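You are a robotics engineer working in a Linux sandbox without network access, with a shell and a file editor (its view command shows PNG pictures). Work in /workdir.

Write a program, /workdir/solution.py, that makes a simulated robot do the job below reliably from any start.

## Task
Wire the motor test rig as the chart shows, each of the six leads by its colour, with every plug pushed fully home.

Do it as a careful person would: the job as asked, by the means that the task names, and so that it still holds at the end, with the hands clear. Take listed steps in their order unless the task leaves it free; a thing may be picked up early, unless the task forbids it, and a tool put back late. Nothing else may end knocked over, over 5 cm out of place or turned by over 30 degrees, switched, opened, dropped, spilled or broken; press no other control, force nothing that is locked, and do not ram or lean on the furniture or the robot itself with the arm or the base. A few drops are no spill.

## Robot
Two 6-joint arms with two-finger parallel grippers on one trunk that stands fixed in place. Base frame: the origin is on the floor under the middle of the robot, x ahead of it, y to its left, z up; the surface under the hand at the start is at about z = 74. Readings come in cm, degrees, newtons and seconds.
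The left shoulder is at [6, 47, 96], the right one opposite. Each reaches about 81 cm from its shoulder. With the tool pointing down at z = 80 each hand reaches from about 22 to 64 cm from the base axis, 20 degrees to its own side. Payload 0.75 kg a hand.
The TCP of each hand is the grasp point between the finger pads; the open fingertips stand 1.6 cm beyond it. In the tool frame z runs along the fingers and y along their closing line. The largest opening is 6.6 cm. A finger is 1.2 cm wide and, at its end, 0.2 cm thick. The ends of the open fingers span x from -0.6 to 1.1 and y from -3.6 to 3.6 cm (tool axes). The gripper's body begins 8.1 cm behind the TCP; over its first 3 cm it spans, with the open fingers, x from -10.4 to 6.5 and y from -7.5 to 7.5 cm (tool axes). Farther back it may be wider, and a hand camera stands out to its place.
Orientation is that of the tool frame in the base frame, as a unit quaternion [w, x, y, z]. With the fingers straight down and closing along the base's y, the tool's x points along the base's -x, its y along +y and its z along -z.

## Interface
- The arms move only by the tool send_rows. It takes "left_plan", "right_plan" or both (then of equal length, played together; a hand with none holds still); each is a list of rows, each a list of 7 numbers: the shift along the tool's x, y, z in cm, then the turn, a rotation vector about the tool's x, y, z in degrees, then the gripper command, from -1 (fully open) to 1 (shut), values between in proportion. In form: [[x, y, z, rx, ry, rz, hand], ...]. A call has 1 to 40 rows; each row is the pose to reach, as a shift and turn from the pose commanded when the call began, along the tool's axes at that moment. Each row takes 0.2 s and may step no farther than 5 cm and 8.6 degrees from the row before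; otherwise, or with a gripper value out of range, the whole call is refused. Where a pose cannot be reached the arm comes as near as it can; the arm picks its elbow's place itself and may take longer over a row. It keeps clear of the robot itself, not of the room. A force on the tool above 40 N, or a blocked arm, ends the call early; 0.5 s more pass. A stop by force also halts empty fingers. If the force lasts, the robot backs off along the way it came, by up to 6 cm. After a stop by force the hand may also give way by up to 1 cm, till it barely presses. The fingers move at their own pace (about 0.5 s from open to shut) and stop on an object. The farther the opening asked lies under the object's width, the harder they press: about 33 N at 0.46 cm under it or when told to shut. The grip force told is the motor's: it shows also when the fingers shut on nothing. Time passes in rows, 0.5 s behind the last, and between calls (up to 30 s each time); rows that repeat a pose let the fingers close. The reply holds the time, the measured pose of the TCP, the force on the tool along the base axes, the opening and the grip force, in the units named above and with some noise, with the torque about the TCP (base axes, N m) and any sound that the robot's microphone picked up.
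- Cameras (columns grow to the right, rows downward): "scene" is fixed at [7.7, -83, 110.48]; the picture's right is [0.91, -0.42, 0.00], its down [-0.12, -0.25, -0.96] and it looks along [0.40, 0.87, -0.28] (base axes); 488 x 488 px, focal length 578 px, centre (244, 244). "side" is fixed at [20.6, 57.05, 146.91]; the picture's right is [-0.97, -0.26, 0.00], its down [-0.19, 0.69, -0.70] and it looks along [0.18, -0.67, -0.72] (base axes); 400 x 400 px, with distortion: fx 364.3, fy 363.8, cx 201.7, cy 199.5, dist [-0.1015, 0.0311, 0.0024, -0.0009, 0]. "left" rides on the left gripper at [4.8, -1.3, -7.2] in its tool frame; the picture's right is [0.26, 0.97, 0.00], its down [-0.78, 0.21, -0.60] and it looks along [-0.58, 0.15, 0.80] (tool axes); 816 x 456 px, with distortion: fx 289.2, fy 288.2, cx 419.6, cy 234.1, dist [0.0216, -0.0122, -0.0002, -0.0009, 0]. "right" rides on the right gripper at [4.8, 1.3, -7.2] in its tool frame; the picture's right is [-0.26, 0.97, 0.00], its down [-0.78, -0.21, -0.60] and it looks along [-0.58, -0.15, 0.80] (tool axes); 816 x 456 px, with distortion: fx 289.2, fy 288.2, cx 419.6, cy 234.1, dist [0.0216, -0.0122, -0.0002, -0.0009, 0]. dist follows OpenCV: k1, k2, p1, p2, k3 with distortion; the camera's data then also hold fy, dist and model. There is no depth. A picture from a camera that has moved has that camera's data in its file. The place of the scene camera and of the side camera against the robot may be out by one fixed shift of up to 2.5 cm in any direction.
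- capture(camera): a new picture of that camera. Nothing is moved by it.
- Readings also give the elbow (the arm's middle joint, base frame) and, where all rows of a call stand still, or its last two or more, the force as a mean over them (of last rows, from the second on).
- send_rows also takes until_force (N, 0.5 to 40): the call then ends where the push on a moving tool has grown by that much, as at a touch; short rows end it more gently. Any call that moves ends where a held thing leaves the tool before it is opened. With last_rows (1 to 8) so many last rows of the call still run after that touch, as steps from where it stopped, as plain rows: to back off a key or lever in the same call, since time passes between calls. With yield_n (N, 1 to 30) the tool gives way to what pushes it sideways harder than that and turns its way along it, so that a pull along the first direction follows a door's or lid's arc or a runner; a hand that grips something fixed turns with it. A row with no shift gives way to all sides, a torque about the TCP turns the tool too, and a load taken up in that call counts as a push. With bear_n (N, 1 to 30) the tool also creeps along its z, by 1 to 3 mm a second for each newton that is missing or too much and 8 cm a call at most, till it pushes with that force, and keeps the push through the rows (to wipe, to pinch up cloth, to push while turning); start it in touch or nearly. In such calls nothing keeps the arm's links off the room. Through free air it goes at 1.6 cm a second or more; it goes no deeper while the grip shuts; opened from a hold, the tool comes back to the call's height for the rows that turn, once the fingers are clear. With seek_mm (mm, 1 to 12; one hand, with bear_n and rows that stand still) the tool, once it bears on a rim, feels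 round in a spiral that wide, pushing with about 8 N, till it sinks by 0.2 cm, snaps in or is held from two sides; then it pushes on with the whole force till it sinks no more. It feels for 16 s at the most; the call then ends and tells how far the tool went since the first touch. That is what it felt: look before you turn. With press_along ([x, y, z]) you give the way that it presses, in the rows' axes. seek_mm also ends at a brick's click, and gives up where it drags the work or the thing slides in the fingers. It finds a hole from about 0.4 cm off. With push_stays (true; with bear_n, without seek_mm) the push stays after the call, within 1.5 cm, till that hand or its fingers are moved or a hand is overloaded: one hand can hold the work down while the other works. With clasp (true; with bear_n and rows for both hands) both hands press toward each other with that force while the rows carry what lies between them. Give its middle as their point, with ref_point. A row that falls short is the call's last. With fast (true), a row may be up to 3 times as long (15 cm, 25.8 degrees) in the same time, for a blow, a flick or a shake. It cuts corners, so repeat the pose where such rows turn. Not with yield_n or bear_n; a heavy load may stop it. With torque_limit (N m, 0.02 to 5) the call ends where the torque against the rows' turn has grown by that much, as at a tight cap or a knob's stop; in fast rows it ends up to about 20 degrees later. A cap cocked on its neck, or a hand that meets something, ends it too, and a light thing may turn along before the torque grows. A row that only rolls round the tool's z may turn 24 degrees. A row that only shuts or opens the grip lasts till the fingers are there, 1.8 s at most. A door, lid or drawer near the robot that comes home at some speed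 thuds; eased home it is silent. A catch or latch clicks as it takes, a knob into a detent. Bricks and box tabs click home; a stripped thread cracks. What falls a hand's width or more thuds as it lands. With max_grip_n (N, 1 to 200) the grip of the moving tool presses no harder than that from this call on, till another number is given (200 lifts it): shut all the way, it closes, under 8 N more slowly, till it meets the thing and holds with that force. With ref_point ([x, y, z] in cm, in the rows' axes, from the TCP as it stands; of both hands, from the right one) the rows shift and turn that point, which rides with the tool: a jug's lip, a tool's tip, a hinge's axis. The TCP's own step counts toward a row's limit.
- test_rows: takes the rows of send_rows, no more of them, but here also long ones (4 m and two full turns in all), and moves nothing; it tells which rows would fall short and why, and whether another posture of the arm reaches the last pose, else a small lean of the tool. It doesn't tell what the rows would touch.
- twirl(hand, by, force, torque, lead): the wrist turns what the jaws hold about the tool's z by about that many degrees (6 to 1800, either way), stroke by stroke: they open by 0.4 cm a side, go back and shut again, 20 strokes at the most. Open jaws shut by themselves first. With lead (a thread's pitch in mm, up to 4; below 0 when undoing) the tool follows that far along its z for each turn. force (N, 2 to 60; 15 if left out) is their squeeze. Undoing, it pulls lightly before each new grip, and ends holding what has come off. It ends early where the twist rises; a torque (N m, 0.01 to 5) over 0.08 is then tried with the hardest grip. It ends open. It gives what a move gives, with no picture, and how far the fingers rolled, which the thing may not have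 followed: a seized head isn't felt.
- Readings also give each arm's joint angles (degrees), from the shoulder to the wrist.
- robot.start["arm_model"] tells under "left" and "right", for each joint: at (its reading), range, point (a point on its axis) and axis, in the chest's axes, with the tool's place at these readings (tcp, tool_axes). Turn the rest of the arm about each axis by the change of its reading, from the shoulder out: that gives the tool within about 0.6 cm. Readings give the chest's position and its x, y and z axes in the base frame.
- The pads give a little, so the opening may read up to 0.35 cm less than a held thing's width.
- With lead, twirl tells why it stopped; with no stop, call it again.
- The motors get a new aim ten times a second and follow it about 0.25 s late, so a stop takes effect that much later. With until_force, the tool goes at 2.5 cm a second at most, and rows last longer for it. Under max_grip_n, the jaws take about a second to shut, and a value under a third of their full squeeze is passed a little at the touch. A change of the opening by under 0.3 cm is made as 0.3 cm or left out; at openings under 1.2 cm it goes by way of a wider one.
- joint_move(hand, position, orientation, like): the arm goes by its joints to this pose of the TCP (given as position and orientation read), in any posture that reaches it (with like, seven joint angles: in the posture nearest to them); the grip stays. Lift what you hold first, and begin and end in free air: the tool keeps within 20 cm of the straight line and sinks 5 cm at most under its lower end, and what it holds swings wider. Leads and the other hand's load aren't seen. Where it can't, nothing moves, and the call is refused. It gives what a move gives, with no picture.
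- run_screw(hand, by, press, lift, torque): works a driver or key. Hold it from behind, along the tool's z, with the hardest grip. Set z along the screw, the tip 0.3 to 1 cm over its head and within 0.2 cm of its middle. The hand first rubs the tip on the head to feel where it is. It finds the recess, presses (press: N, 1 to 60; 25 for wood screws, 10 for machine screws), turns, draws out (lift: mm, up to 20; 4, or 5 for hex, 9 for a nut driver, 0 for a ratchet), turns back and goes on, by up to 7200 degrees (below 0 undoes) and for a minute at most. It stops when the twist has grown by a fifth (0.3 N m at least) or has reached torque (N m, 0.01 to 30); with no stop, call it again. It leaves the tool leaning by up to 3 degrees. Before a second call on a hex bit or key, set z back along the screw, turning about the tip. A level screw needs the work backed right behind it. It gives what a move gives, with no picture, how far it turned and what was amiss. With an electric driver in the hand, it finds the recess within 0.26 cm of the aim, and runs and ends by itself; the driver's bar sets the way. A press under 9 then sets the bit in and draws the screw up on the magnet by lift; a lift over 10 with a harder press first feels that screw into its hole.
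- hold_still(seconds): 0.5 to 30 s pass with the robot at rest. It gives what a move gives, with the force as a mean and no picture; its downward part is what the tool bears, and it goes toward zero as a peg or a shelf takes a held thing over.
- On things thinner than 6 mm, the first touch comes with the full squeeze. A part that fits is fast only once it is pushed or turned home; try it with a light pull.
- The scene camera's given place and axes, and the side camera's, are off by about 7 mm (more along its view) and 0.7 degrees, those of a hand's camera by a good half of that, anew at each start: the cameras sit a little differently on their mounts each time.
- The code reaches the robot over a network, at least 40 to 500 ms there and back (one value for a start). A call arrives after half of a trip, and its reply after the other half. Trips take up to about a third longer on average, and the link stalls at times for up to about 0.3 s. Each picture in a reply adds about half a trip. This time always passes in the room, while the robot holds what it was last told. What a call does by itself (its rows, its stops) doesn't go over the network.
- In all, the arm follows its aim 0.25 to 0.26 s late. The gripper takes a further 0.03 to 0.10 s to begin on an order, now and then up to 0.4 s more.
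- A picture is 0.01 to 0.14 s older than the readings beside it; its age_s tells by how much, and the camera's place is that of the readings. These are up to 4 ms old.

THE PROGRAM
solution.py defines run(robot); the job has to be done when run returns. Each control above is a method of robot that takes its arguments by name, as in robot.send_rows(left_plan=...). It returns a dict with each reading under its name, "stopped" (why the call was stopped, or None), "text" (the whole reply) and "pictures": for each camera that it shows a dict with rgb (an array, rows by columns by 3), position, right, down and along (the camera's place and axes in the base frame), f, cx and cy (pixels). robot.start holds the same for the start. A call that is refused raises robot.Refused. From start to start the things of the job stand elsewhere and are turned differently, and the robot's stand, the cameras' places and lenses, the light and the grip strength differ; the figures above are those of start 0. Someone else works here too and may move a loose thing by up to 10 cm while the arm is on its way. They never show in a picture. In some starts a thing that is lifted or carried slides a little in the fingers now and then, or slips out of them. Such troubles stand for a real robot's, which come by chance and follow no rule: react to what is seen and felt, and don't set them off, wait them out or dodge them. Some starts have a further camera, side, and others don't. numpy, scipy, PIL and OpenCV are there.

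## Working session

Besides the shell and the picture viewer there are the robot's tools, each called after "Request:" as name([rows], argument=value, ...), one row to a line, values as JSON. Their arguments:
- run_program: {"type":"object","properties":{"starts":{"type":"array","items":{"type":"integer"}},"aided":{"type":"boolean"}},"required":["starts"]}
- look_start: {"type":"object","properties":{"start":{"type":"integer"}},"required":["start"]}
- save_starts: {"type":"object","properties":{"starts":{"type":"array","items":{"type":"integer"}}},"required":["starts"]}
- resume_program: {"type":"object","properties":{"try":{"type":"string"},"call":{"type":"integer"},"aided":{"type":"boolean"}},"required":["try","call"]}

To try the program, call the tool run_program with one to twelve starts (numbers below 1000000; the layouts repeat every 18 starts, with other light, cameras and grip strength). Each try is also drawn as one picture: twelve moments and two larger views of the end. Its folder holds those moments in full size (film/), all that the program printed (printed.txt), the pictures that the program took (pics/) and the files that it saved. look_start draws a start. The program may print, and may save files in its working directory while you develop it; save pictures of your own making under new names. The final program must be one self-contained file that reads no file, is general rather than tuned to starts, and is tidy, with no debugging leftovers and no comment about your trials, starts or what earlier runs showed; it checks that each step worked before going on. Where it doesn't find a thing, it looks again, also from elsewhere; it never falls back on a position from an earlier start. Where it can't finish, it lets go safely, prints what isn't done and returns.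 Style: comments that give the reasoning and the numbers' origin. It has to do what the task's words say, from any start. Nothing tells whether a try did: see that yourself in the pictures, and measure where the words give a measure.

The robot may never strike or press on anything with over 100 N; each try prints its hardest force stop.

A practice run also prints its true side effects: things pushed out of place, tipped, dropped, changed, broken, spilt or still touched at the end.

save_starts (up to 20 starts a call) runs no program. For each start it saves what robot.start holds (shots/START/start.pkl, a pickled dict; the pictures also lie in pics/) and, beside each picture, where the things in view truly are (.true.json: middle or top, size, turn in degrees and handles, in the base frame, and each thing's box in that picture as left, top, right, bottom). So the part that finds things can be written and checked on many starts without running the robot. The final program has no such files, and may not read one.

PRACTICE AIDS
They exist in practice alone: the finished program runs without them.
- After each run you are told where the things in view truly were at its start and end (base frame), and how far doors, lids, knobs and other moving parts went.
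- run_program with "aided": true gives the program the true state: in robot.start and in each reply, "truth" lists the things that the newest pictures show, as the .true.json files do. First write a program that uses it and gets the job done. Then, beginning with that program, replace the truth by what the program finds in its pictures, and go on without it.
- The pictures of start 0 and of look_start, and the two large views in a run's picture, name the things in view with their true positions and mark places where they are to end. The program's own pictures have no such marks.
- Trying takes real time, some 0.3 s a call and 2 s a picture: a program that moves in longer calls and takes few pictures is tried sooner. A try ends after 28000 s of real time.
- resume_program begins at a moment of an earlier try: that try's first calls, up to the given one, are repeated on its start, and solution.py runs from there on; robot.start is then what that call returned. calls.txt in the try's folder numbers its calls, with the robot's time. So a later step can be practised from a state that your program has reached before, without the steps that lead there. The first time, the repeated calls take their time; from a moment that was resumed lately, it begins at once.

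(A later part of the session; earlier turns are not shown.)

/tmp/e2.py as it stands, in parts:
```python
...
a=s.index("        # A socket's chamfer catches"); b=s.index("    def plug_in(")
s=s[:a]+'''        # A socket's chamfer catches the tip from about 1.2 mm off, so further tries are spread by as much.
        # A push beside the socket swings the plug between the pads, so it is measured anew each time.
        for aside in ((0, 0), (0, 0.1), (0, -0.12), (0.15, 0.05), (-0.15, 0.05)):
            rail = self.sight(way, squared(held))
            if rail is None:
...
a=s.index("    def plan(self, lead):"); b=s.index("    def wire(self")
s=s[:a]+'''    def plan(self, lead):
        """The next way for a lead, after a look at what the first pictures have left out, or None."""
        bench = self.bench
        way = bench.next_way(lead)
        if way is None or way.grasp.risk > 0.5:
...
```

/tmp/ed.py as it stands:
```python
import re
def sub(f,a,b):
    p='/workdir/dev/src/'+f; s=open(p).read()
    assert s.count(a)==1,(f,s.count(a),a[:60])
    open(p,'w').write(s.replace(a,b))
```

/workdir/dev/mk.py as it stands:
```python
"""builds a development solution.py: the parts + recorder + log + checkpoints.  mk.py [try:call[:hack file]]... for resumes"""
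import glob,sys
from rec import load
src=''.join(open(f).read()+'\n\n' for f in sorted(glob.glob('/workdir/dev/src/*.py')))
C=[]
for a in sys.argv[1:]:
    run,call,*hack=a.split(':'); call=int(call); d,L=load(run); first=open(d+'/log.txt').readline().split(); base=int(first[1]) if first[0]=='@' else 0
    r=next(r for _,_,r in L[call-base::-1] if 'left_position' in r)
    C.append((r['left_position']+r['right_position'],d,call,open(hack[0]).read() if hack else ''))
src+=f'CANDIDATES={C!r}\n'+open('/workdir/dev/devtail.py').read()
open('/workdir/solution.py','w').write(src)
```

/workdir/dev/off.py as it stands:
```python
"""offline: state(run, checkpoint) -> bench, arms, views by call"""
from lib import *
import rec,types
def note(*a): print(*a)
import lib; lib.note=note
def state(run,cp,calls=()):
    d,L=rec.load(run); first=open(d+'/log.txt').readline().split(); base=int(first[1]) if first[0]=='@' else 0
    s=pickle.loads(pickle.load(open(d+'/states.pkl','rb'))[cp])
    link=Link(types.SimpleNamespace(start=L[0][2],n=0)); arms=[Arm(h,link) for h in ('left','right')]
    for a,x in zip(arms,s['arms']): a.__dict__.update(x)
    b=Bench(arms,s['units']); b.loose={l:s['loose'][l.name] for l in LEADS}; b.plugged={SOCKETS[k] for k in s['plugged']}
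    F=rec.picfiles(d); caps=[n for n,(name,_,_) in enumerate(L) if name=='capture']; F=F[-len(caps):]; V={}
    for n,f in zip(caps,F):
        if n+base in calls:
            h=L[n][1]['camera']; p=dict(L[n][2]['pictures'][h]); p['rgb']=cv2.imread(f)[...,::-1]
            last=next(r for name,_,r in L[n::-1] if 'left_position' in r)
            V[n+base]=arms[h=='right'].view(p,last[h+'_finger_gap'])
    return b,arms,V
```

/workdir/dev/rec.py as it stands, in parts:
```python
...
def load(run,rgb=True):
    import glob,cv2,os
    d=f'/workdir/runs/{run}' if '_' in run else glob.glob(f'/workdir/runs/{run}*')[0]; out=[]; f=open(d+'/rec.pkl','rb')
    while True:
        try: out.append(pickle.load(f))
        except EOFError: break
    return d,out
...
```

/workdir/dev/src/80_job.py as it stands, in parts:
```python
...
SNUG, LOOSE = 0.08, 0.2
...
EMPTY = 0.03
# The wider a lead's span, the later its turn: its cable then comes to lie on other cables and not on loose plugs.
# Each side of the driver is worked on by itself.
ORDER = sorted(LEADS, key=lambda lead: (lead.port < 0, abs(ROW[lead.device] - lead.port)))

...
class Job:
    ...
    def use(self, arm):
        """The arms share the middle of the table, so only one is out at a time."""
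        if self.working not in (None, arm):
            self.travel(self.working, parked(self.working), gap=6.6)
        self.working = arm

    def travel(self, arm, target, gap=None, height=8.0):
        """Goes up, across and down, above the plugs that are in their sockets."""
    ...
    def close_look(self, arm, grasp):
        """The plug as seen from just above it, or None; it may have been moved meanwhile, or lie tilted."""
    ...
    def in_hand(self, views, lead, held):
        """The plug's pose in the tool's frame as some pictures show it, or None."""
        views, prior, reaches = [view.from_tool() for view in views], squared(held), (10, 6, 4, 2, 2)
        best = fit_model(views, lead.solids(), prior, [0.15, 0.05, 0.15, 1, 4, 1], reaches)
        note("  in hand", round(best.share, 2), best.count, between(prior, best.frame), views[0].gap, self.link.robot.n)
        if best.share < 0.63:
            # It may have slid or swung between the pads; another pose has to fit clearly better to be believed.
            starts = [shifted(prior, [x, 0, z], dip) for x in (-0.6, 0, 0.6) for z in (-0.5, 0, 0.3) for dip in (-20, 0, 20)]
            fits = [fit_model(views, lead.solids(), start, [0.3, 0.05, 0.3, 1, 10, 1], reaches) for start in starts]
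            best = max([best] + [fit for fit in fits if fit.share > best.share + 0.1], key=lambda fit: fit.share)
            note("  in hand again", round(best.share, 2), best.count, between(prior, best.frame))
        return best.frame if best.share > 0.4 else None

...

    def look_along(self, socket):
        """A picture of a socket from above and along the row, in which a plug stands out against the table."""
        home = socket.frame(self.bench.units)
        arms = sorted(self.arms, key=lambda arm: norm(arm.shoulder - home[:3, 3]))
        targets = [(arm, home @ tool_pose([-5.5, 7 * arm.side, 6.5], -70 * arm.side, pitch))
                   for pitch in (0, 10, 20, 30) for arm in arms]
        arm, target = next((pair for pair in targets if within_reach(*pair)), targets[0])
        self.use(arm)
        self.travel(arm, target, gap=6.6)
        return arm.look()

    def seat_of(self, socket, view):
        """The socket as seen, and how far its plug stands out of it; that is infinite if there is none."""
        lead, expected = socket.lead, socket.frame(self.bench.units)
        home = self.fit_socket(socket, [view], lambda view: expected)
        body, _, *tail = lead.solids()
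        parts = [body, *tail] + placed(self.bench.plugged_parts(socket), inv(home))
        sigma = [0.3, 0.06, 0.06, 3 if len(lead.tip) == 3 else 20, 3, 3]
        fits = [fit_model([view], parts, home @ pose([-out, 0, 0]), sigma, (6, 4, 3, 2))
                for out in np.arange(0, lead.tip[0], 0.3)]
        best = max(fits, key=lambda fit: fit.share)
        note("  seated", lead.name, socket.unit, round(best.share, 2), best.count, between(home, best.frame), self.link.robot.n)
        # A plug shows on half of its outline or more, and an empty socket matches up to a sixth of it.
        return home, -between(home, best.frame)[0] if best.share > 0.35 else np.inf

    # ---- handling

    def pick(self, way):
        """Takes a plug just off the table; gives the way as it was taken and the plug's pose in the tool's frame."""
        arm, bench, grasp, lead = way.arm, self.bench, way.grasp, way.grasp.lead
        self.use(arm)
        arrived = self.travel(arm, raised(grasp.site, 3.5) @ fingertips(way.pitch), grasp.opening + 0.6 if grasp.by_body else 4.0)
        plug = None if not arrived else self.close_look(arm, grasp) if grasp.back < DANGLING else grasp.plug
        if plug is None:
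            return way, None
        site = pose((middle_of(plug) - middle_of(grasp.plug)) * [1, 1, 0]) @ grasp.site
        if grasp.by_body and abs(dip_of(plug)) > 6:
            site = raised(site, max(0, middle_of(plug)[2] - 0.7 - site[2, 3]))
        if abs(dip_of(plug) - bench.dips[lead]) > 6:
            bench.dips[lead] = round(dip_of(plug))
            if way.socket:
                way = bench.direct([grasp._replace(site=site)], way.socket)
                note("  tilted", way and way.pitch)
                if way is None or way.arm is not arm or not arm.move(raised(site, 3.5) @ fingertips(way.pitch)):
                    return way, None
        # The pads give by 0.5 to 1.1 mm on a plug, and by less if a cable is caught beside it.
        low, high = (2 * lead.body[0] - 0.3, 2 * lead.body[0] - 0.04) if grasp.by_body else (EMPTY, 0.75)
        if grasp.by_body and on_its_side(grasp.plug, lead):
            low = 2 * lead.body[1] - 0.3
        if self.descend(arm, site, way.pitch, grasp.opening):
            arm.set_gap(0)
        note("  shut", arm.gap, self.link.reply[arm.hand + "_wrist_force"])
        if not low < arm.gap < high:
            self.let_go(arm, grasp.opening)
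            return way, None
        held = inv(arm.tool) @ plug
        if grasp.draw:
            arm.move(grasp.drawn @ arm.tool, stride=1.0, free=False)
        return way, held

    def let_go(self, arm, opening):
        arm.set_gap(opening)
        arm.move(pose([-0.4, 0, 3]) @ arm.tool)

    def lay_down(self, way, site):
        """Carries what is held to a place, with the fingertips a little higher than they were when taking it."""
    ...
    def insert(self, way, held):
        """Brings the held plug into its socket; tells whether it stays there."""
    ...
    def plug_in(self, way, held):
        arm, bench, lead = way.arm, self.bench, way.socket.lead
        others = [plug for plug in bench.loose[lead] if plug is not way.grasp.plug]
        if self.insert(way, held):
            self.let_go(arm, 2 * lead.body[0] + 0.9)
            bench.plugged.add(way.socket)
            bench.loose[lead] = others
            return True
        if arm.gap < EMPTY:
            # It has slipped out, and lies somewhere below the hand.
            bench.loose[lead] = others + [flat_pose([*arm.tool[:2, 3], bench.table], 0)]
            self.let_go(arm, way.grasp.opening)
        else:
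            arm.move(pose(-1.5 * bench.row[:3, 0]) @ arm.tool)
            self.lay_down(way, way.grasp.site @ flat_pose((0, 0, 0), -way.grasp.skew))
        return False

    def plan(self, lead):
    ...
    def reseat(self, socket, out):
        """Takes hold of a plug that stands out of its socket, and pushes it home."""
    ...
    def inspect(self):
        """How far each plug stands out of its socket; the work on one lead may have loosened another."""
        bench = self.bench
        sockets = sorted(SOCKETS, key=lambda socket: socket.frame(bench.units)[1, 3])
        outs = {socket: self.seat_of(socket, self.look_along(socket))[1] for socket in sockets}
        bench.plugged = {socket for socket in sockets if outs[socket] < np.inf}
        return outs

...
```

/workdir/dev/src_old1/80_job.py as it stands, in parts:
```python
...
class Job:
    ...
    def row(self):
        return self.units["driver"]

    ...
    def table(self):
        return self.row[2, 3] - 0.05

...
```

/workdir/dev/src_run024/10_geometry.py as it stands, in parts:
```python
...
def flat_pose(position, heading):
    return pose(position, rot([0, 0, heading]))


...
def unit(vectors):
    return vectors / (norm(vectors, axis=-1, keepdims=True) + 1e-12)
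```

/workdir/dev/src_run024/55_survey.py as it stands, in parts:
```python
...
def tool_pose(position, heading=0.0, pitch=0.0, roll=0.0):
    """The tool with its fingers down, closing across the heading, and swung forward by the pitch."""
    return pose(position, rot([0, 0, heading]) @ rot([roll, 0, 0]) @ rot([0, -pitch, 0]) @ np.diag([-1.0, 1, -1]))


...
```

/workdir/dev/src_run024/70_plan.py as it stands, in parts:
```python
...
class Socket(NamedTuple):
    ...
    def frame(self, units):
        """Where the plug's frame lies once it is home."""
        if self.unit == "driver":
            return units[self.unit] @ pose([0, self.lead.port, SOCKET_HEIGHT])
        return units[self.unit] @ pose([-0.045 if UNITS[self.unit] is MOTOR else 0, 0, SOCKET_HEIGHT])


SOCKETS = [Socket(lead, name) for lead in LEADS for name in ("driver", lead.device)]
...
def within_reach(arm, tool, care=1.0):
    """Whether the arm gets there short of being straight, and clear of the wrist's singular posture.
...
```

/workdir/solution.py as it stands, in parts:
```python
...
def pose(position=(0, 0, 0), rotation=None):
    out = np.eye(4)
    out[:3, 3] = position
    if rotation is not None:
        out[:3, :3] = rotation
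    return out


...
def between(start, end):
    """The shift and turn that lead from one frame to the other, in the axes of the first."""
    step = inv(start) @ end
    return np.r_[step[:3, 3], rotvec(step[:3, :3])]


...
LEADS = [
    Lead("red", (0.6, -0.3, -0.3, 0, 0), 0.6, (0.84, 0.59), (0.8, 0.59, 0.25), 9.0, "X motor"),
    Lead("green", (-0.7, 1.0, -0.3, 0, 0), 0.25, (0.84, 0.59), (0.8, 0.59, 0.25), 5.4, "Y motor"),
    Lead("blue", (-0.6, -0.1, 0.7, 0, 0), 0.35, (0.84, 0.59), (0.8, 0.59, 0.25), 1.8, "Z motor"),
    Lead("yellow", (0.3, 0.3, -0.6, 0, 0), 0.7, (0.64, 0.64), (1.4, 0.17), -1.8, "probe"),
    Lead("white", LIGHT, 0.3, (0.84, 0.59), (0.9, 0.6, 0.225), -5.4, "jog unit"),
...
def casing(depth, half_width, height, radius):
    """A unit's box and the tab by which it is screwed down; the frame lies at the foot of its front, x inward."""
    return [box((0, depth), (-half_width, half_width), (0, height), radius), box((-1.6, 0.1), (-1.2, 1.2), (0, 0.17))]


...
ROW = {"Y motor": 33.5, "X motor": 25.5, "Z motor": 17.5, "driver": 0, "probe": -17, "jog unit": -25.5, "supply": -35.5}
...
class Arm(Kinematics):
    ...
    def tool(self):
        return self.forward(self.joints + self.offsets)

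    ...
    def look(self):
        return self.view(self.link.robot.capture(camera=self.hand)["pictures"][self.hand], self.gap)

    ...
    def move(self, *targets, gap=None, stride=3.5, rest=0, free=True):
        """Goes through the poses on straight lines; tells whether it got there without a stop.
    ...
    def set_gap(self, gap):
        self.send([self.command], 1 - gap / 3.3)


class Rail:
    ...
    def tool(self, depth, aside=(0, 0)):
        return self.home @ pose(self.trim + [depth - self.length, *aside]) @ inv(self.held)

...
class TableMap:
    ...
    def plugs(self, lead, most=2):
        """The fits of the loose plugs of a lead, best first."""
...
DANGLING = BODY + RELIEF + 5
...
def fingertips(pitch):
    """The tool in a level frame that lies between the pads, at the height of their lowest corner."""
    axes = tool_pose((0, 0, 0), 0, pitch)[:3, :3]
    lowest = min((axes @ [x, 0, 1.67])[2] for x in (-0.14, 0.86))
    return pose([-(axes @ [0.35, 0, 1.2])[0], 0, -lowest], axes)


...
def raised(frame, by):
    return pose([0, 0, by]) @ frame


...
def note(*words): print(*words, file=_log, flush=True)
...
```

```bash
cd /workdir/dev; export OMP_NUM_THREADS=1; cat > la1.py <<'E'
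from off import *
import glob
runs={}
for d in sorted(glob.glob('/workdir/runs/02[014]_start*')):
    n=int(d.split('start')[1]); runs[n%18]=d.split('/')[-1]
for k in sorted(runs):
    S=pickle.load(open('/workdir/runs/'+runs[k]+'/states.pkl','rb'))
    b,arms,_=state(runs[k],min(S)); out=[]
    for s in sorted(SOCKETS,key=lambda s:-s.frame(b.units)[1,3]):
        home=s.frame(b.units); A=sorted(arms,key=lambda a:norm(a.shoulder-home[:3,3]))
        def first(sign):
            T=[(a,p,home@tool_pose([-5.5,7*a.side*sign,6.5],-70*a.side*sign,p)) for p in (0,10,20,30) for a in A]
            r=next(((a.hand[0].upper()+str(p)) for a,p,t in T if within_reach(a,t)),'--'); return r
        def other(h):
            T=[(a,p,home@flat_pose([-1.3,0,0],h*a.side)@tool_pose([-8,0,6.5],0,p)) for p in (0,10,20,30) for a in A[:1]]
            return next(((a.hand[0].upper()+str(p)) for a,p,t in T if within_reach(a,t)),'--')
        out.append(f'{s.lead.name[:3]}{s.unit[0]}:{first(1)}/{other(-45)}/{other(45)}')
    print(k,' '.join(out))
E
python la1.py
```

```text
0 greY:L0/L0/L0 redX:L0/L0/L0 bluZ:L0/L0/L0 redd:L0/L0/-- gred:L0/L0/-- blud:R0/R0/-- yeld:R0/R0/-- whid:R0/R0/R0 blad:R0/R0/R0 yelp:R0/R0/R0 whij:R0/R0/R0 blas:R0/R0/R0
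1 greY:L0/L0/L0 redX:L0/L0/L0 bluZ:L0/L0/L0 redd:L0/L0/-- gred:L0/L0/-- blud:R0/R0/-- yeld:R0/R0/-- whid:R0/R0/R0 blad:R0/R0/R0 yelp:R0/R0/R0 whij:R0/R0/R0 blas:R0/R0/R0
2 greY:L0/L0/L0 redX:L0/L0/-- bluZ:L10/L10/-- redd:R0/R0/-- gred:R0/R0/-- blud:R0/R0/-- yeld:R0/R0/R0 whid:R0/R0/R0 blad:R0/R0/R0 yelp:R0/R0/R0 whij:R0/R0/R0 blas:R0/R0/R0
3 greY:L0/L0/L0 redX:L0/L0/L0 bluZ:L0/L0/-- redd:R10/R10/-- gred:R0/R0/-- blud:R0/R0/-- yeld:R0/R0/-- whid:R0/R0/R0 blad:R0/R0/R0 yelp:R0/R0/R0 whij:R0/R0/R0 blas:R0/R0/R0
4 greY:L0/L0/L0 redX:L0/L0/L0 bluZ:L0/L0/L0 redd:L0/L0/-- gred:L0/L0/-- blud:R0/R0/-- yeld:R0/R0/-- whid:R0/R0/R0 blad:R0/R0/R0 yelp:R0/R0/R0 whij:R0/R0/R0 blas:R0/R0/R0
5 greY:L0/L0/L0 redX:L0/L0/L0 bluZ:L0/L0/-- redd:R0/R0/-- gred:R0/R0/-- blud:R0/R0/-- yeld:R0/R0/R0 whid:R0/R0/R0 blad:R0/R0/R0 yelp:R0/R0/R0 whij:R0/R0/R0 blas:R0/R0/R0
6 greY:L0/L0/L0 redX:L0/L0/-- bluZ:R0/R0/-- redd:R0/R0/R0 gred:R0/R0/R0 blud:R0/R0/R0 yeld:R0/R0/R0 whid:R0/R0/R0 blad:R0/R0/R0 yelp:R0/R0/R0 whij:R0/R0/R0 blas:R0/R0/R0
7 greY:L0/L0/L0 redX:L0/L0/L0 bluZ:L0/L0/-- redd:R0/R0/-- gred:R0/R0/-- blud:R0/R0/-- yeld:R0/R0/R0 whid:R0/R0/R0 blad:R0/R0/R0 yelp:R0/R0/R0 whij:R0/R0/R0 blas:R0/R0/R0
8 greY:L0/L0/L0 redX:L0/L0/L0 bluZ:L0/L0/L0 redd:L0/L0/-- gred:R0/R0/-- blud:R0/R0/-- yeld:R0/R0/-- whid:R0/R0/R0 blad:R0/R0/R0 yelp:R0/R0/R0 whij:R0/R0/R0 blas:R0/R0/R0
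9 greY:L0/L0/L0 redX:L0/L0/-- bluZ:L10/L10/-- redd:R0/R0/-- gred:R0/R0/-- blud:R0/R0/-- yeld:R0/R0/R0 whid:R0/R0/R0 blad:R0/R0/R0 yelp:R0/R0/R0 whij:R0/R0/R0 blas:R0/R0/R0
10 greY:L0/L0/L0 redX:L0/L0/L0 bluZ:L0/L0/L0 redd:L0/L0/L0 gred:L0/L0/L0 blud:L0/L0/-- yeld:L0/L0/-- whid:R0/R0/-- blad:R0/R0/-- yelp:R0/R0/R0 whij:R0/R0/R0 blas:R0/R0/R0
11 greY:L0/L0/L0 redX:L0/L0/L0 bluZ:L0/L0/L0 redd:L0/L0/-- gred:L0/L0/-- blud:R0/R0/-- yeld:R0/R0/-- whid:R0/R0/R0 blad:R0/R0/R0 yelp:R0/R0/R0 whij:R0/R0/R0 blas:R0/R0/R0
12 greY:L0/L0/L0 redX:L0/L0/L0 bluZ:L0/L0/L0 redd:L0/L0/L0 gred:L0/L0/-- blud:L0/L0/-- yeld:R0/R0/-- whid:R0/R0/-- blad:R0/R0/R0 yelp:R0/R0/R0 whij:R0/R0/R0 blas:R0/R0/R0
13 greY:L0/L0/L0 redX:L0/L0/L0 bluZ:L0/L0/-- redd:R10/R10/-- gred:R0/R0/-- blud:R0/R0/-- yeld:R0/R0/-- whid:R0/R0/R0 blad:R0/R0/R0 yelp:R0/R0/R0 whij:R0/R0/R0 blas:R0/R0/R0
14 greY:L0/L0/L0 redX:L0/L0/L0 bluZ:L0/L0/-- redd:R0/R0/-- gred:R0/R0/-- blud:R0/R0/-- yeld:R0/R0/R0 whid:R0/R0/R0 blad:R0/R0/R0 yelp:R0/R0/R0 whij:R0/R0/R0 blas:R0/R0/R0
15 greY:L0/L0/L0 redX:L0/L0/L0 bluZ:L0/L0/-- redd:R10/R10/-- gred:R0/R0/-- blud:R0/R0/-- yeld:R0/R0/-- whid:R0/R0/R0 blad:R0/R0/R0 yelp:R0/R0/R0 whij:R0/R0/R0 blas:R0/R0/R0
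16 greY:L0/L0/L0 redX:L0/L0/L0 bluZ:L0/L0/-- redd:R0/R0/-- gred:R0/R0/-- blud:R0/R0/R0 yeld:R0/R0/R0 whid:R0/R0/R0 blad:R0/R0/R0 yelp:R0/R0/R0 whij:R0/R0/R0 blas:R0/R0/R0
17 greY:L0/L0/L0 redX:L0/L0/L0 bluZ:L0/L0/-- redd:R0/R0/-- gred:R0/R0/-- blud:R0/R0/-- yeld:R0/R0/R0 whid:R0/R0/R0 blad:R0/R0/R0 yelp:R0/R0/R0 whij:R0/R0/R0 blas:R0/R0/R0
```

```bash
cd /workdir/runs; grep -H "seated black" 02[014]_*/log.txt | sed 's/\/log.txt: *seated black//' | awk '{print}' | cut -c1-110 | awk '{k=$1" "$2; if(!(k in s)){s[k]=1; print}}' | sort -k3,3n | head -30
```

```text
021_start78 driver 0.07 44 [-0.2   0.    0.   -4.64  0.03  0.09] 424
021_start78 supply 0.31 59 [-0.    0.02 -0.   -2.09 -0.93 -2.04] 417
024_start108 driver 0.42 39 [ 0.06 -0.03 -0.02  1.36 -2.64  3.57] 402
024_start103 driver 0.46 44 [ 0.05 -0.03 -0.02  2.75 -2.22  2.9 ] 415
024_start108 supply 0.49 42 [ 0.03  0.01  0.    4.74  0.62 -0.23] 396
020_start62 driver 0.51 43 [ 0.04 -0.03 -0.02  5.16 -2.19  2.59] 354
024_start87 supply 0.51 42 [ 0.02  0.02  0.01  5.42  0.17 -0.52] 468
024_start96 supply 0.51 44 [ 0.02  0.01  0.01  4.44  0.73 -0.26] 1172
020_start59 supply 0.52 43 [-0.05  0.01  0.01  6.84 -0.19  0.48] 373
021_start75 driver 0.52 43 [ 0.07 -0.04 -0.02  3.89 -2.25  2.66] 398
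021_start67 supply 0.53 42 [-0.07  0.01  0.01  8.42  0.43 -0.7 ] 403
020_start55 supply 0.54 46 [ 0.04  0.01  0.    4.3  -0.24  0.25] 361
020_start66 supply 0.54 45 [-0.02  0.01  0.    5.73 -0.56  0.59] 353
020_start55 driver 0.56 43 [ 0.07 -0.05 -0.03  4.31 -2.39  2.83] 367
024_start90 supply 0.56 44 [ 0.01  0.    0.    4.68 -0.24  0.86] 346
020_start65 supply 0.57 45 [ 0.01  0.01  0.01  5.51  0.45 -0.27] 364
021_start74 supply 0.59 46 [ 0.02  0.01  0.01  6.1   0.47 -0.14] 374
021_start85 supply 0.59 43 [-0.02  0.01  0.01  6.94  0.03  0.24] 331
024_start103 supply 0.59 44 [-0.    0.02  0.01  6.28  0.3  -0.11] 409
021_start81 supply 0.6 45 [-0.01  0.02  0.01  6.6   0.34 -0.08] 442
024_start89 supply 0.6 45 [-0.01  0.01  0.01  3.62  0.59 -0.08] 394
020_start62 supply 0.61 44 [ 0.03  0.01  0.    3.88  0.1  -0.09] 348
021_start56 supply 0.61 43 [ 0.01  0.02  0.01  4.21  0.1  -0.29] 366
024_start114 supply 0.61 42 [ 0.03  0.01  0.01  5.11  0.51 -0.31] 421
020_start60 supply 0.62 50 [-0.02  0.01  0.01  7.39  1.19 -1.24] 422
021_start75 supply 0.62 44 [ 0.01  0.01  0.01  5.61  0.96 -1.68] 392
024_start101 supply 0.62 46 [-0.03  0.01  0.01  6.69 -0.23 -0.09] 380
024_start105 supply 0.62 45 [ 0.01  0.01  0.01  6.19 -0.1  -0.27] 483
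024_start90 driver 0.62 44 [ 0.03 -0.06 -0.04  1.6  -1.45  1.77] 352
020_start58 supply 0.63 48 [ 0.02  0.01  0.    5.4   0.08 -0.28] 352
```

```bash
cd /workdir/dev; export OMP_NUM_THREADS=1; python lg.py 021_start78 380 440 | cut -c1-900; python - <<'E'
from rec import load
d,L=load('021_start78')
for n in range(412,419):
    name,a,r=L[n]
    print(n,name,{k:(len(v) if isinstance(v,list) else v) for k,v in a.items()},r.get('right_position'),r.get('right_orientation'),r.get('stopped'))
E
cat sv2.py
```

```text
@390 white1(45,-36 -26°) | jog unit R20 b2.0 o2.3 r1.31 | h0.68.. g1.6 i0.46 a0.46 s0.75 A.. 8:0.34 14:0.5 20:0.6 STOP 412 stopped in row 5 (right hand): the force on the tool passed its limit at 40 N (the readings are from after the stop); the commanded pose is now the measured one 26:0.79 STOP 413 stopped in row 6 (right hand): the force on the tool passed its limit at 40 N (the readings are from after the stop); the commanded pose is now the measured one 32:1.48*
@415 STOP 416 stopped in row 11 (right hand): the arm was blocked; the commanded pose is now the measured one s0.87 blas:0.31/-0.0 STOP 418 stopped in row 7 (right hand): the arm was blocked; the commanded pose is now the measured one s0.68 whij:0.96/0.02 M s0.78 yelp:0.97/-0.08 RESTATE [-0.39  0.63  0.84 -1.25  0.03  0.59]  axes: [[1.0, 0.0, -0.0001], [0.0, 1.0, 0.0], [0.0001, 0.0, 1.0]] stops so far: 6, the hardest at 40 N s0.55 blad:0.07/-0.2 s0.72 whid:0.88/0.02 s0.7 yeld:0.97/-0.01 s0.81 blud:0.97/0.0 s0.8 gred:0.98/0.01 s0.83 redd:0.98/0.0 s0.7 bluZ:0.97/0.05 s0.67 redX:0.94/0.04 s0.68 greY:0.92/0.03
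412 send_rows {'right_plan': 11} [48.85, -45.77, 78.99] [0.23, 0.007, 0.973, 0.008] stopped in row 5 (right hand): the force on the tool passed its limit at 40 N (the readings are from after the stop); the commanded pose is now the measured one
413 send_rows {'right_plan': 11} [49.51, -45.74, 79.35] [0.242, 0.003, 0.97, 0.009] stopped in row 6 (right hand): the force on the tool passed its limit at 40 N (the readings are from after the stop); the commanded pose is now the measured one
414 send_rows {'right_plan': 1} [49.52, -45.67, 79.34] [0.242, 0.006, 0.97, 0.009] None
415 send_rows {'right_plan': 1} [49.37, -45.19, 82.55] [0.245, -0.004, 0.969, 0.007] None
416 send_rows {'right_plan': 17} [48.04, -48.26, 82.9] [0.11, -0.334, 0.935, -0.036] stopped in row 11 (right hand): the arm was blocked; the commanded pose is now the measured one
417 capture {'camera': 'right'} None None None
418 send_rows {'right_plan': 7} [46.97, -46.25, 83.74] [0.052, -0.501, 0.864, 0.005] stopped in row 7 (right hand): the arm was blocked; the commanded pose is now the measured one
"""sv2.py run:lead:unit ... how far a plug stands out, in every picture that shows it from near"""
from off import *
import lib,glob,sys,re
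lib.note=lambda *a:None
for a in sys.argv[1:]:
    run,name,u=a.split(':'); d='/workdir/runs/'+run
    cps=sorted(pickle.load(open(d+'/states.pkl','rb'))); b,arms,V=state(run,cps[-1],range(47,900))
    s=next(s for s in SOCKETS if s.lead.name==name and s.unit.startswith(u)); S=pickle.load(open(d+'/states.pkl','rb'))
    first=next(c for c in cps if SOCKETS.index(s) in pickle.loads(S[c])['plugged']); print(a,'plugged at',first); out=[]
    for c,v in V.items():
        p=apply(s.frame(b.units),[[0,0,0],[-2.6,0,0]])
        if c<first or not v.shows(p,0.0).any() or norm(v.camera[:3,3]-p[0])>21: continue
        b.plugged={SOCKETS[k] for k in pickle.loads(S[max(x for x in cps if x<c)])['plugged']}
        job=Job.__new__(Job); job.bench=b; job.link=arms[0].link; job.look_along=lambda s:v; got=[]; lib.note=lambda *a:got.append(a); job.seat_of(s)
        if got[-1][3]>0.55: out.append(f'{c}:{got[-1][5][0]:.2f}/{got[-1][5][4]:.1f}/{got[-1][5][5]:.1f}')
    print(' '.join(out))
```

```bash
cd /workdir/runs; for f in 01[5-9]_*/log.txt 02*_*/log.txt; do awk -v f=${f%/log.txt} '/->/{lead=$1} /in hand [0-9]/{a=$3" "$4} /in hand again/{print f, lead, a, "=>", $4, $5, $6,$7,$8,$9,$10,$11,$12}' $f; done | awk '$6>$3+0.09' | head -50
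```

```text
015_start18 blue 0.48 77 => 0.66 80 [ 0.29 -0.01 0.14 -0.19 -0.06 0.67]
015_start18 red 0.46 71 => 0.63 75 [-0.05 -0.01 0.12 0.39 0.33 -0.16] 
015_start18 green 0.59 64 => 0.71 64 [ 0. 0.01 0.06 -0.12 0.04 -0.22]
015_start18 yellow 0.45 59 => 0.57 59 [ 0.07 0.02 -0. 0.04 0. -0.14]
015_start18 white 0.43 70 => 0.55 70 [-0.01 0.02 -0.04 -0.13 3.68 -0.75] 
015_start18 white 0.45 72 => 0.57 72 [ 0.04 0.02 0.01 0.16 1.3 -0.58]
015_start18 white 0.42 72 => 0.54 72 [ 0.01 0.02 -0.02 -0.14 1.29 -0.49]
015_start18 white 0.39 66 => 0.51 66 [ 0.05 0.02 0.06 0.08 4.51 -0.47]
015_start18 white 0.57 72 => 0.69 72 [-0.03 0.01 -0.03 -0.08 2.57 -0.74] 
015_start18 white 0.48 72 => 0.6 72 [ 0.03 0.01 -0.01 -0.18 1.26 -0.42]
015_start18 white 0.51 82 => 0.63 82 [ 0.07 0.01 0.02 -0.09 -1.66 -0.38]
015_start18 white 0.55 75 => 0.67 75 [-0.04 0.02 0.05 -0.19 0.74 -0.75] 
015_start21 blue 0.53 59 => 0.65 59 [ 0.05 -0.01 0.06 0.1 -0.69 -0.08]
015_start21 blue 0.54 66 => 0.66 66 [-0.01 0.02 0.1 -0.1 -2.18 0.15] 
015_start21 red 0.18 62 => 0.58 68 [ 0.15 -0.02 0.76 -0.12 -18.03 0.49]
015_start21 green 0.6 67 => 0.72 67 [ 0.06 0.03 0. -0. 0.48 0.14]
015_start21 yellow 0.49 58 => 0.61 58 [ 0.03 -0. 0.04 0.08 0.47 0.05]
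015_start21 yellow 0.55 63 => 0.67 63 [ 0.03 -0. 0.05 -0.05 0.59 0.14]
015_start21 white 0.51 69 => 0.63 69 [ 0.04 -0. 0.01 -0.04 1.02 -0.8
015_start22 red 0.44 78 => 0.66 82 [ 0.14 0.03 0.18 0.43 -0.92 0.25]
015_start22 yellow 0.51 54 => 0.63 54 [ 0.05 0.01 0.05 0.05 -0.33 0.08]
015_start22 yellow 0.55 58 => 0.67 58 [ 0.07 0.01 0.09 0.03 -0.17 -0.03]
015_start22 white 0.6 70 => 0.72 70 [ 0.05 0.01 0.05 -0.03 3.07 -0.71]
015_start22 white 0.44 69 => 0.56 69 [ 0.03 0.01 0.04 0.01 -0.42 -0.21]
015_start24 blue 0.53 70 => 0.65 70 [ 0.1 -0. 0.03 0.01 1.64 -0.03]
015_start24 red 0.57 65 => 0.69 65 [ 0.1 -0.01 0.05 0.07 0.42 -0.04]
015_start24 red 0.46 60 => 0.59 63 [ 0.24 0.03 -0.11 -0.03 -1.33 -0.35]
015_start24 red 0.38 62 => 0.59 63 [-0.22 0.02 0.16 -0.11 -2.24 -0.04] 
015_start24 red 0.58 67 => 0.7 67 [-0.07 0.01 0.06 -0.08 -1.93 0.12] 
015_start24 green 0.51 58 => 0.63 58 [ 0.03 -0.01 -0.01 0.14 1.92 -0.04]
015_start24 yellow 0.56 64 => 0.68 64 [ 0.05 -0. 0. 0.02 2.06 -0.21]
015_start24 white 0.41 79 => 0.53 79 [ 0.13 0. 0.29 -0.09 -4.14 0.11]
015_start24 white 0.54 79 => 0.66 79 [-0.03 0.01 -0.08 -0.04 3.29 -0.49] 
015_start24 white 0.29 73 => 0.45 67 [-0.03 0.01 -0.11 0.09 13.42 -0.33] 
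015_start24 white 0.13 80 => 0.38 70 [-0.86 -0.02 -0.89 -0.03 26.8 0.55] 
015_start24 white 0.15 70 => 0.37 62 [-0.8 -0.02 -0.93 -0.03 21.7 0.54] 
015_start27 blue 0.53 65 => 0.65 65 [ 0.08 0.02 0.1 -0. 3.88 -0.23]
015_start27 blue 0.56 59 => 0.68 59 [-0.01 0.03 0.07 0.04 0.37 -0.32] 
015_start27 green 0.42 62 => 0.74 62 [ 0.23 -0.02 0.22 -0.04 -8.31 0.53]
015_start27 green 0.6 57 => 0.92 59 [-0.43 -0.01 0.32 0.06 -9.87 0.34] 
015_start27 green 0.59 64 => 0.71 64 [ 0.07 -0.01 0.09 0.19 -0.52 -0.44]
015_start27 green 0.12 66 => 0.61 74 [ -1.04 -0.06 0.08 -0.03 -26.33 -1.
015_start27 green 0.44 69 => 0.86 60 [ 0.11 -0. 0.81 -0.01 -20.72 0.34]
015_start27 green 0.46 75 => 0.93 69 [ 0.08 -0.03 0.76 0.18 -19.83 -0.85]
015_start27 yellow 0.53 60 => 0.65 60 [ 0.06 -0.01 0.13 0.02 -0.36 -0.22]
015_start27 yellow 0.55 63 => 0.67 63 [ 0.04 -0.01 0.04 0.08 0.89 0.11]
015_start27 white 0.48 69 => 0.6 69 [-0.02 0.01 -0.01 0.13 3.42 -0.41] 
015_start27 white 0.5 71 => 0.62 71 [-0.02 -0. 0.02 0.04 4.93 -0.61] 
015_start27 green 0.48 61 => 0.6 61 [ 0.1 0.02 0.31 -0.01 -3.23 -0.43]
015_start31 blue 0.54 63 => 0.66 63 [-0. 0. 0.07 0.08 1.02 -0.33] 
```

```bash
cd /workdir/runs; for f in 01[89]_*/log.txt 02*_*/log.txt; do awk -v f=${f%/log.txt} '/->/{lead=$1} /in hand [0-9]/{a=$3" "$4} /in hand again/{print f, lead, a, "=>", $4, $5, $6,$7,$8,$9,$10,$11,$12}' $f; done | awk '$6>$3+0.09' | head -40
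```

```text
018_start36 white 0.27 142 => 0.45 147 [ 0.31 0.04 0.17 -0.25 3.59 -0.72]
018_start36 white 0.34 146 => 0.66 156 [ -0.38 0. 0.72 -0.1 -22.66 -1.
018_start36 white 0.4 160 => 0.77 146 [ -0.78 -0.04 1.09 0.37 -44.51 -0.62]
020_start55 green 0.5 164 => 0.66 162 [ 0.17 -0.02 0.09 -0.14 0.06 -1.26]
020_start58 blue 0.53 156 => 0.68 158 [ 0.07 0. 0.19 -0.09 -0.52 -0.01]
020_start60 white 0.51 188 => 0.7 190 [ 0.04 0.02 0.27 -0.14 -9.36 0.47]
020_start62 white 0.44 164 => 0.6 168 [ 0.14 0.02 0.17 -0.22 -4.26 0.03]
020_start65 green 0.5 162 => 0.66 166 [ 0.07 0.03 0.16 0.03 -0.08 0.41]
020_start66 green 0.44 168 => 0.89 142 [ -0.07 0.01 -0.36 0.19 -15.63 -0.05]
021_start57 green 0.52 152 => 0.64 152 [ 0.11 0.01 0.06 0. -1.08 -0.05]
021_start63 red 0.3 194 => 0.97 168 [ -0.11 0.02 -0. -0.14 -33.04 0.94]
021_start63 white 0.45 192 => 0.83 200 [ -0.37 -0. 0.56 -0.29 -22.04 -0.46]
021_start63 black 0.52 148 => 0.65 126 [ 0.44 -0.02 0.05 0.16 -1.33 -0.74]
021_start67 red 0.33 128 => 0.59 130 [ 0.02 -0.03 0.51 0.23 4.09 0.51]
021_start67 green 0.49 138 => 0.66 136 [-0.03 0.02 0.07 0.3 -0.01 -0.07] 
021_start72 white 0.43 166 => 0.54 172 [ 0.09 0. 0.11 0.06 -3.35 -0.33]
021_start72 black 0.55 150 => 0.67 134 [ 0.15 -0.01 0. 0.06 -4.04 0.03]
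021_start78 white 0.51 182 => 0.76 146 [ 0.09 -0.01 0.32 -0.07 -11.86 0.37]
024_start101 white 0.61 108 => 0.73 58 [ 0.54 -0.01 -0.28 -0.1 17.22 0.02]
024_start87 red 0.51 68 => 0.78 68 [ 0.84 0.01 -0.01 -0.14 -0.3 0.68]
024_start87 black 0.55 74 => 0.76 60 [ 0.4 -0.02 -0. -0.03 -1.13 1.19]
024_start89 black 0.44 86 => 0.74 66 [ 0.39 -0.02 0.02 0.28 -0.81 -0.29]
024_start96 red 0.45 114 => 0.98 132 [ -0.09 0. -0.14 0.1 -16.45 0.07]
024_start96 green 0.54 106 => 0.97 134 [ 0.01 -0. 0.21 0.13 -18.08 0.19]
024_start96 white 0.54 116 => 0.69 64 [ 0.64 0.01 -0.32 -0.01 17.61 -0.15]
```

```bash
cd /workdir/dev; for r in 024_start87 024_start89 021_start63 024_start90 024_start114; do echo $r; python lg.py $r | grep -E "^@[0-9]+ black"; done; grep -B3 -A3 "again 0.74 66" /workdir/runs/024_start89/log.txt; grep -B3 -A3 "again 0.76 60" /workdir/runs/024_start87/log.txt; cat ih2.py
```

```text
024_start87
@425 black1(44,-36 24°)(46,-42 24°) | supply R15 o2.3 | h0.93. g1.18 i0.75 a0.63 s0.98 A.. 8:0.69 14:0.98*
@445 black1(44,-36 33°) | driver R30 skew12 o2.6 | h0.97.. g1.21 i0.55 AGAIN0.76(0.4,-0.0,-1.13) a0.72 s0.83 A. 8:0.4 14:0.89 20:1.2*
024_start89
@344 black1(44,-43 18°)(42,-37 18°) | supply R15 o2.3 | h0.93.... g1.18 i0.73 a0.61 s0.98 A... 8:0.38 14:0.94*
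@368 black1(42,-37 18°) | driver R30 skew24 o3.1 | h0.76.... g1.22 i0.44 AGAIN0.74(0.39,0.02,-0.81) a0.67 s0.89 A... 8:0.68 14:1.09*
021_start63
@479 black1(38,-44 -1°)(38,-40 -3°) | driver R30 skew-24 o3.1 | h0.92.. g1.19 i0.52 AGAIN0.65(0.44,0.05,-1.33) a0.59 s0.88 A... 8:0.57 14:1.07*
@501 black1(39,-44 -72°) | supply R25 o2.3 | h0.85..... g1.17 i0.66 a0.6 s0.96 A... 8:0.66 14:0.99*
024_start90
@302 black1(45,-33 -16°)(44,-39 -17°) | driver R30 o2.3 | h0.79... g1.17 i0.64 a0.58 s0.86 A. 8:0.54 14:0.98*
@323 black1(44,-39 -50°) | supply R20 o2.3 | h0.92.. g1.17 i0.75 a0.68 s0.9 A.. 8:0.52 14:0.9*
024_start114
@258 black1(46,-45 -29°)(41,-49 -29°) | driver R30 o2.3 | h0.91. g1.2 i0.72 a0.68 s0.92 A.. 8:0.43 14:0.98*
@278 black1(41,-48 -49°) | supply R20 o2.3 | h0.93. g1.2 i0.75 a0.68 s0.96 A.. 8:0.43 14:0.96*
    lower 0 [ 1.48  0.17  0.07 -0.18 -0.04 -0.01] [-3.5, -0.4, 4.6]  377
  shut 1.22 [-3.4, -0.3, 2.5]
  in hand 0.44 86 [ 0.11  0.01  0.14 -0.06  0.42  0.1 ] 1.18 383
  in hand again 0.74 66 [ 0.39 -0.02  0.02  0.28 -0.81 -0.29]
  in hand all 0.67 105 [-0.02 -0.    0.    0.21  0.06 -0.07]
  socket 0.89 228 [-0.01  0.07  0.05 -0.19 -0.01 -0.27]
  aim (0, 0)
    lower 0 [ 1.52  0.06 -0.04 -0.    0.56 -0.22] [-5.5, -2.1, 5.3]  452
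  shut 1.21 [-2.5, -0.6, 2.8]
  in hand 0.55 74 [ 0.11 -0.01  0.13  0.07  1.3   0.11] 1.21 458
  in hand again 0.76 60 [ 0.4  -0.02 -0.   -0.03 -1.13  1.19]
  in hand all 0.72 91 [-0.01  0.01  0.01 -0.02 -0.2   0.3 ]
  socket 0.83 243 [-0.02 -0.02  0.09 -0.08  0.04 -0.05]
  aim (0, 0)
from off import *
import re
ims=[];lab=[]
for run,cp,key in (('024_start101',253,'again 0.73'),('024_start96',1085,'again 0.69')):
    t=open(f'/workdir/runs/{run}/log.txt').read().split('\n'); i=next(k for k,l in enumerate(t) if key in l); call=int(t[i-1].split()[-1]); lead=LEADS[4]
    b,arms,V=state(run,cp,[call-2,call]); W=[v.from_tool() for v in V.values()]; prior=inv(hold(30))
    starts=[shifted(prior,[x,0,z],dip) for x in (-0.6,0,0.6) for z in (-0.5,0,0.3) for dip in (-20,0,20)]
    fits=sorted([fit_model(W,lead.solids(),s,[0.3,0.05,0.3,1,10,1],(10,6,4,2,2)) for s in starts],key=lambda f:-f.share)
    print([(round(f.share,2),f.count,between(prior,f.frame)[[0,2,4]].round(2).tolist()) for f in fits[:14]])
    near=min(fits,key=lambda f:abs(between(prior,f.frame)[4])+10*norm(between(prior,f.frame)[:3]))
    for w in W:
        u=w.project(apply(prior,[[-1,0,0]]))[0]; crop=(u[0]-65,u[1]-65,u[0]+65,u[1]+65)
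        ims.append(draw(w,[(lead.solids(),fits[0].frame),(lead.solids(),near.frame)],scale=3,crop=crop)); lab.append(run[9:])
for run,cp,name,u in (('024_start108',394,'black','supply'),('024_start108',394,'black','driver'),('024_start103',None,'black','driver'),('021_start78',None,'black','supply')):
    for l in open(f'/workdir/runs/{run}/log.txt'):
        if l.startswith('@'): cp=int(l.split()[1])
        m=re.match(r'  seated (\w+) ([\w ]+?) ([\d.]+) (\d+) \[(.*)\] (\d+)',l)
        if m and m[1]==name and m[2]==u: break
    call=int(m[6]); b,arms,V=state(run,cp,[call]); v=V[call]; s=Socket(LEADS[5],u); job=Job.__new__(Job); job.bench=b; job.link=arms[0].link; lib.note=lambda *a:None
    home,out=job.seat_of(s,v); p=v.project(apply(home,[[-1,0,0]]))[0]; body,_,*tail=s.lead.solids()
    ims.append(draw(v,[([body,*tail],home)],scale=3,crop=(p[0]-65,p[1]-65,p[0]+65,p[1]+65))); lab.append(f'{run[9:]} {u} {m[3]}')
mont(ims,'/workdir/v/b.png',4,1.0,labels=lab)
```

```bash
cd /workdir/dev; cat > /tmp/e1.py <<'E'
import sys; sys.path.insert(0,'/tmp')
from ed import sub
J='80_job.py'
sub(J,'''# The wider a lead's span, the later its turn: its cable then comes to lie on other cables and not on loose plugs.
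# Each side of the driver is worked on by itself.
ORDER = sorted(LEADS, key=lambda lead: (lead.port < 0, abs(ROW[lead.device] - lead.port)))''',
'''# The wider a lead's span, the later its turn: its cable then comes to lie on other cables and not on loose plugs.
ORDER = sorted(LEADS, key=lambda lead: abs(ROW[lead.device] - lead.port))''')
sub(J,'''            # It may have slid or swung between the pads; another pose has to fit clearly better to be believed.
''','''            # It may have slid or swung between the pads. To be believed, another pose has to fit clearly better,
            # and not merely by hiding much of the outline behind the fingers.
''')
sub(J,'''            best = max([best] + [fit for fit in fits if fit.share > best.share + 0.1], key=lambda fit: fit.share)
''','''            better = [fit for fit in fits if fit.share > best.share + 0.1 and fit.count > 0.65 * best.count]
            best = max([best] + better, key=lambda fit: fit.share)
''')
sub(J,'''    def look_along(self, socket):
        """A picture of a socket from above and along the row, in which a plug stands out against the table."""
        home = socket.frame(self.bench.units)
        arms = sorted(self.arms, key=lambda arm: norm(arm.shoulder - home[:3, 3]))
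        targets = [(arm, home @ tool_pose([-5.5, 7 * arm.side, 6.5], -70 * arm.side, pitch))
                   for pitch in (0, 10, 20, 30) for arm in arms]
        arm, target = next((pair for pair in targets if within_reach(*pair)), targets[0])
        self.use(arm)
        self.travel(arm, target, gap=6.6)
        return arm.look()

''','')
sub(J,'''        return home, -between(home, best.frame)[0] if best.share > 0.35 else np.inf
''','''        return home, -between(home, best.frame)[0] if best.share > 0.35 else np.inf

    def stand_out(self, socket):
        """How far a plug stands out of its socket; it takes two looks to call the socket empty.

        Seen from above and along the row, a plug shows against the table and not against the casing.
        """
        home = socket.frame(self.bench.units)
        arms = sorted(self.arms, key=lambda arm: norm(arm.shoulder - home[:3, 3]))
        for turn in (70, 45):
            targets = [(arm, home @ flat_pose([-3, 0, 0], -turn * arm.side) @ tool_pose([-7.4, 0, 6.5], 0, pitch))
                       for pitch in (0, 10, 20, 30) for arm in arms]
            arm, target = next((pair for pair in targets if within_reach(*pair)), targets[0])
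            self.use(arm)
            self.travel(arm, target, gap=6.6)
            _, out = self.seat_of(socket, arm.look())
            if out < np.inf:
                break
        return out
''')
sub(J,"outs = {socket: self.seat_of(socket, self.look_along(socket))[1] for socket in sockets}","outs = {socket: self.stand_out(socket) for socket in sockets}")
sub(J,'''        arm, bench, lead = way.arm, self.bench, way.socket.lead
        others = [plug for plug in bench.loose[lead] if plug is not way.grasp.plug]
        if self.insert(way, held):
            self.let_go(arm, 2 * lead.body[0] + 0.9)
            bench.plugged.add(way.socket)
            bench.loose[lead] = others
            return True
        if arm.gap < EMPTY:
            # It has slipped out, and lies somewhere below the hand.
            bench.loose[lead] = others + [flat_pose([*arm.tool[:2, 3], bench.table], 0)]
            self.let_go(arm, way.grasp.opening)
        else:
            arm.move(pose(-1.5 * bench.row[:3, 0]) @ arm.tool)
            self.lay_down(way, way.grasp.site @ flat_pose((0, 0, 0), -way.grasp.skew))
        return False
''','''        """Takes the held plug to its socket and lets go of it; tells whether it is in there."""
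        arm, bench, socket, lead = way.arm, self.bench, way.socket, way.socket.lead
        inserted = self.insert(way, held)
        if not inserted and arm.gap > EMPTY:
            arm.move(pose(-1.5 * bench.row[:3, 0]) @ arm.tool)
            self.lay_down(way, way.grasp.site @ flat_pose((0, 0, 0), -way.grasp.skew))
            return False
        bench.loose[lead] = [plug for plug in bench.loose[lead] if plug is not way.grasp.plug]
        below = flat_pose([*arm.tool[:2, 3], bench.table], 0)
        self.let_go(arm, 2 * lead.body[0] + 0.9)
        # A plug that has slipped from the fingers either sticks in the socket or lies somewhere below the hand.
        out = 0 if inserted else self.stand_out(socket)
        if out == np.inf:
            bench.loose[lead].append(below)
            return False
        bench.plugged.add(socket)
        if out > SNUG:
            self.reseat(socket, out)
        return True
''')
sub(J,'''        arrived = self.travel(arm, raised(grasp.site, 3.5) @ fingertips(way.pitch), grasp.opening + 0.6 if grasp.by_body else 4.0)
        plug = None if not arrived else self.close_look(arm, grasp) if grasp.back < DANGLING else grasp.plug
        if plug is None:
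            return way, None
''','''        if not self.travel(arm, raised(grasp.site, 3.5) @ fingertips(way.pitch), grasp.opening + 0.6 if grasp.by_body else 4):
            return way, None
        # A plug that is propped up on other cables fits badly, so after a setback its cable is taken as it was mapped.
        as_mapped = grasp.back >= DANGLING or not grasp.by_body and bench.setbacks[lead]
        plug = grasp.plug if as_mapped else self.close_look(arm, grasp)
        if plug is None:
            return way, None
''')
sub(J,'''            arm.set_gap(0)
        note("  shut", arm.gap, self.link.reply[arm.hand + "_wrist_force"])
''','''            arm.set_gap(0)
        # The fingers meet only at their tips, so a cable that lies on others has to be taken higher up.
        for _ in range(2):
            if not grasp.by_body and arm.gap < EMPTY:
                note("  higher")
                arm.set_gap(grasp.opening)
                arm.move(raised(arm.tool, 1.2), free=False)
                arm.set_gap(0)
        note("  shut", arm.gap, self.link.reply[arm.hand + "_wrist_force"])
''')
E
python /tmp/e1.py; python mk.py 024_start108:429 && python -c "import ast;ast.parse(open('/workdir/solution.py').read())"; grep -n "look_along" src/*
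```

```text
(no output)
```

Request:
resume_program(try="024_start108", call=429)

```text
start 108: the program ran to its end; ended at 1065 s after 232 calls; force stops 0; side effects: none; picture: runs/025_start108/film.png
truly, at the start (base frame, cm): red lead middle [28.5, 16.4, 74.3]; red plug middle [40.5, 16.6, 74.6], turned -103.0 degrees; red plug middle [39.3, 11.1, 74.6], turned -103.0 degrees; green lead middle [31.8, 25.3, 74.3]; green plug middle [43.6, 27.2, 74.6], turned -94.0 degrees; green plug middle [43.2, 21.6, 74.6], turned -94.0 degrees; blue lead middle [34.4, -3.6, 74.5]; blue plug middle [43.2, 4.6, 74.6], turned -64.0 degrees; blue plug middle [45.7, -0.1, 74.6], turned -57.0 degrees; yellow lead middle [33.6, -7.5, 74.5]; yellow plug middle [46.1, -9.4, 74.6], turned -112.0 degrees; yellow plug middle [43.0, -14.6, 74.6], turned -108.0 degrees; white lead middle [32.7, -15.5, 74.3]; white plug middle [43.7, -20.1, 74.6], turned -126.0 degrees; white plug middle [40.4, -24.6, 74.6], turned -126.0 degrees; black lead middle [32.4, -33.3, 74.3]
truly, at the end (base frame, cm): red lead middle [39.2, 12.5, 75.7]; red plug middle [50.1, 20.5, 77.9], turned -89.0 degrees; red plug middle [50.0, 4.1, 78.0], turned -94.0 degrees; green lead middle [41.2, 14.0, 76.5]; green plug middle [50.0, 28.4, 78.0], turned -86.0 degrees; green plug middle [50.1, 0.4, 78.0], turned -90.0 degrees; blue lead middle [41.4, 0.6, 76.5]; blue plug middle [50.1, 12.5, 78.0], turned -88.0 degrees; blue plug middle [50.1, -3.2, 77.9], turned -91.0 degrees; yellow lead middle [41.4, -9.7, 76.3]; yellow plug middle [50.4, -6.8, 78.0], turned -91.0 degrees; yellow plug middle [50.4, -22.0, 78.0], turned -90.0 degrees; white lead middle [39.6, -20.5, 75.9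]; white plug middle [50.1, -10.4, 77.9], turned -89.0 degrees; white plug middle [50.1, -30.5, 78.0], turned -91.0 degrees; black lead middle [40.8, -27.2, 76.3]
```

```bash
cd /workdir/dev; python lg.py 025_start108
```

```text
@429
@429 green8(47,-7 -93° r-86)
@447 green1(47,-8 -87°) | TUG L10 b8.6 skew128 o1.6 covered |. d0.27 higher higher g0.0 FAILED pick
@480 green1(46,-7 -86° r-25) | TUG L10 b9.6 o1.6 covered |.. higher higher g0.0 FAILED pick
@498 green6(44,-6 -78° r-29) | L30 o2.3 r0.32 STAGE [36.55 0.55] -72 | h0.43^14 FAILED pick
@517 green6(44,-6 -78° r-29) | TUG L10 b8.6 skew159 o1.6 covered |. g0.04
@557 green1(42,-4 -66°) | driver L35 | h0.58^14 tilted 26.... g1.6 i0.89 a0.92 s0.56 A.. 8:0.09 14:0.21 W i0.86 a0.94 s0.66 A..... 8:0.08 14:0.69*
@599 s0.84 blas:0.55/0.04 s0.81 whij:0.89/0.01 s0.78 yelp:0.96/-0.01 s0.6 blad:0.57/0.07 s0.71 whid:0.92/-0.08 s0.7 yeld:0.99/-0.03 s0.87 blud:0.97/-0.06 s0.76 gred:0.95/-0.02 s0.7 redd:0.98/-0.05 s0.72 bluZ:0.94/0.0 s0.71 redX:0.94/-0.0 s0.73 greY:0.89/-0.05 s0.88 whid:0.97/-0.07.. reseat white driver 1.6 14:0.84
@635 s0.83 blas:0.51/0.04 s0.82 whij:0.89/-0.01 s0.75 yelp:0.95/0.01 s0.55 blad:0.56/0.07 s0.71 whid:0.92/-0.06 s0.73 yeld:0.99/-0.03 s0.87 blud:0.97/-0.06 s0.72 gred:0.94/-0.02 s0.72 redd:0.97/-0.05 s0.68 bluZ:0.94/0.0 s0.71 redX:0.94/0.01 s0.73 greY:0.9/-0.05 OPEN [] t 1064.7 call 661 real 1185 cpu 64 
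```

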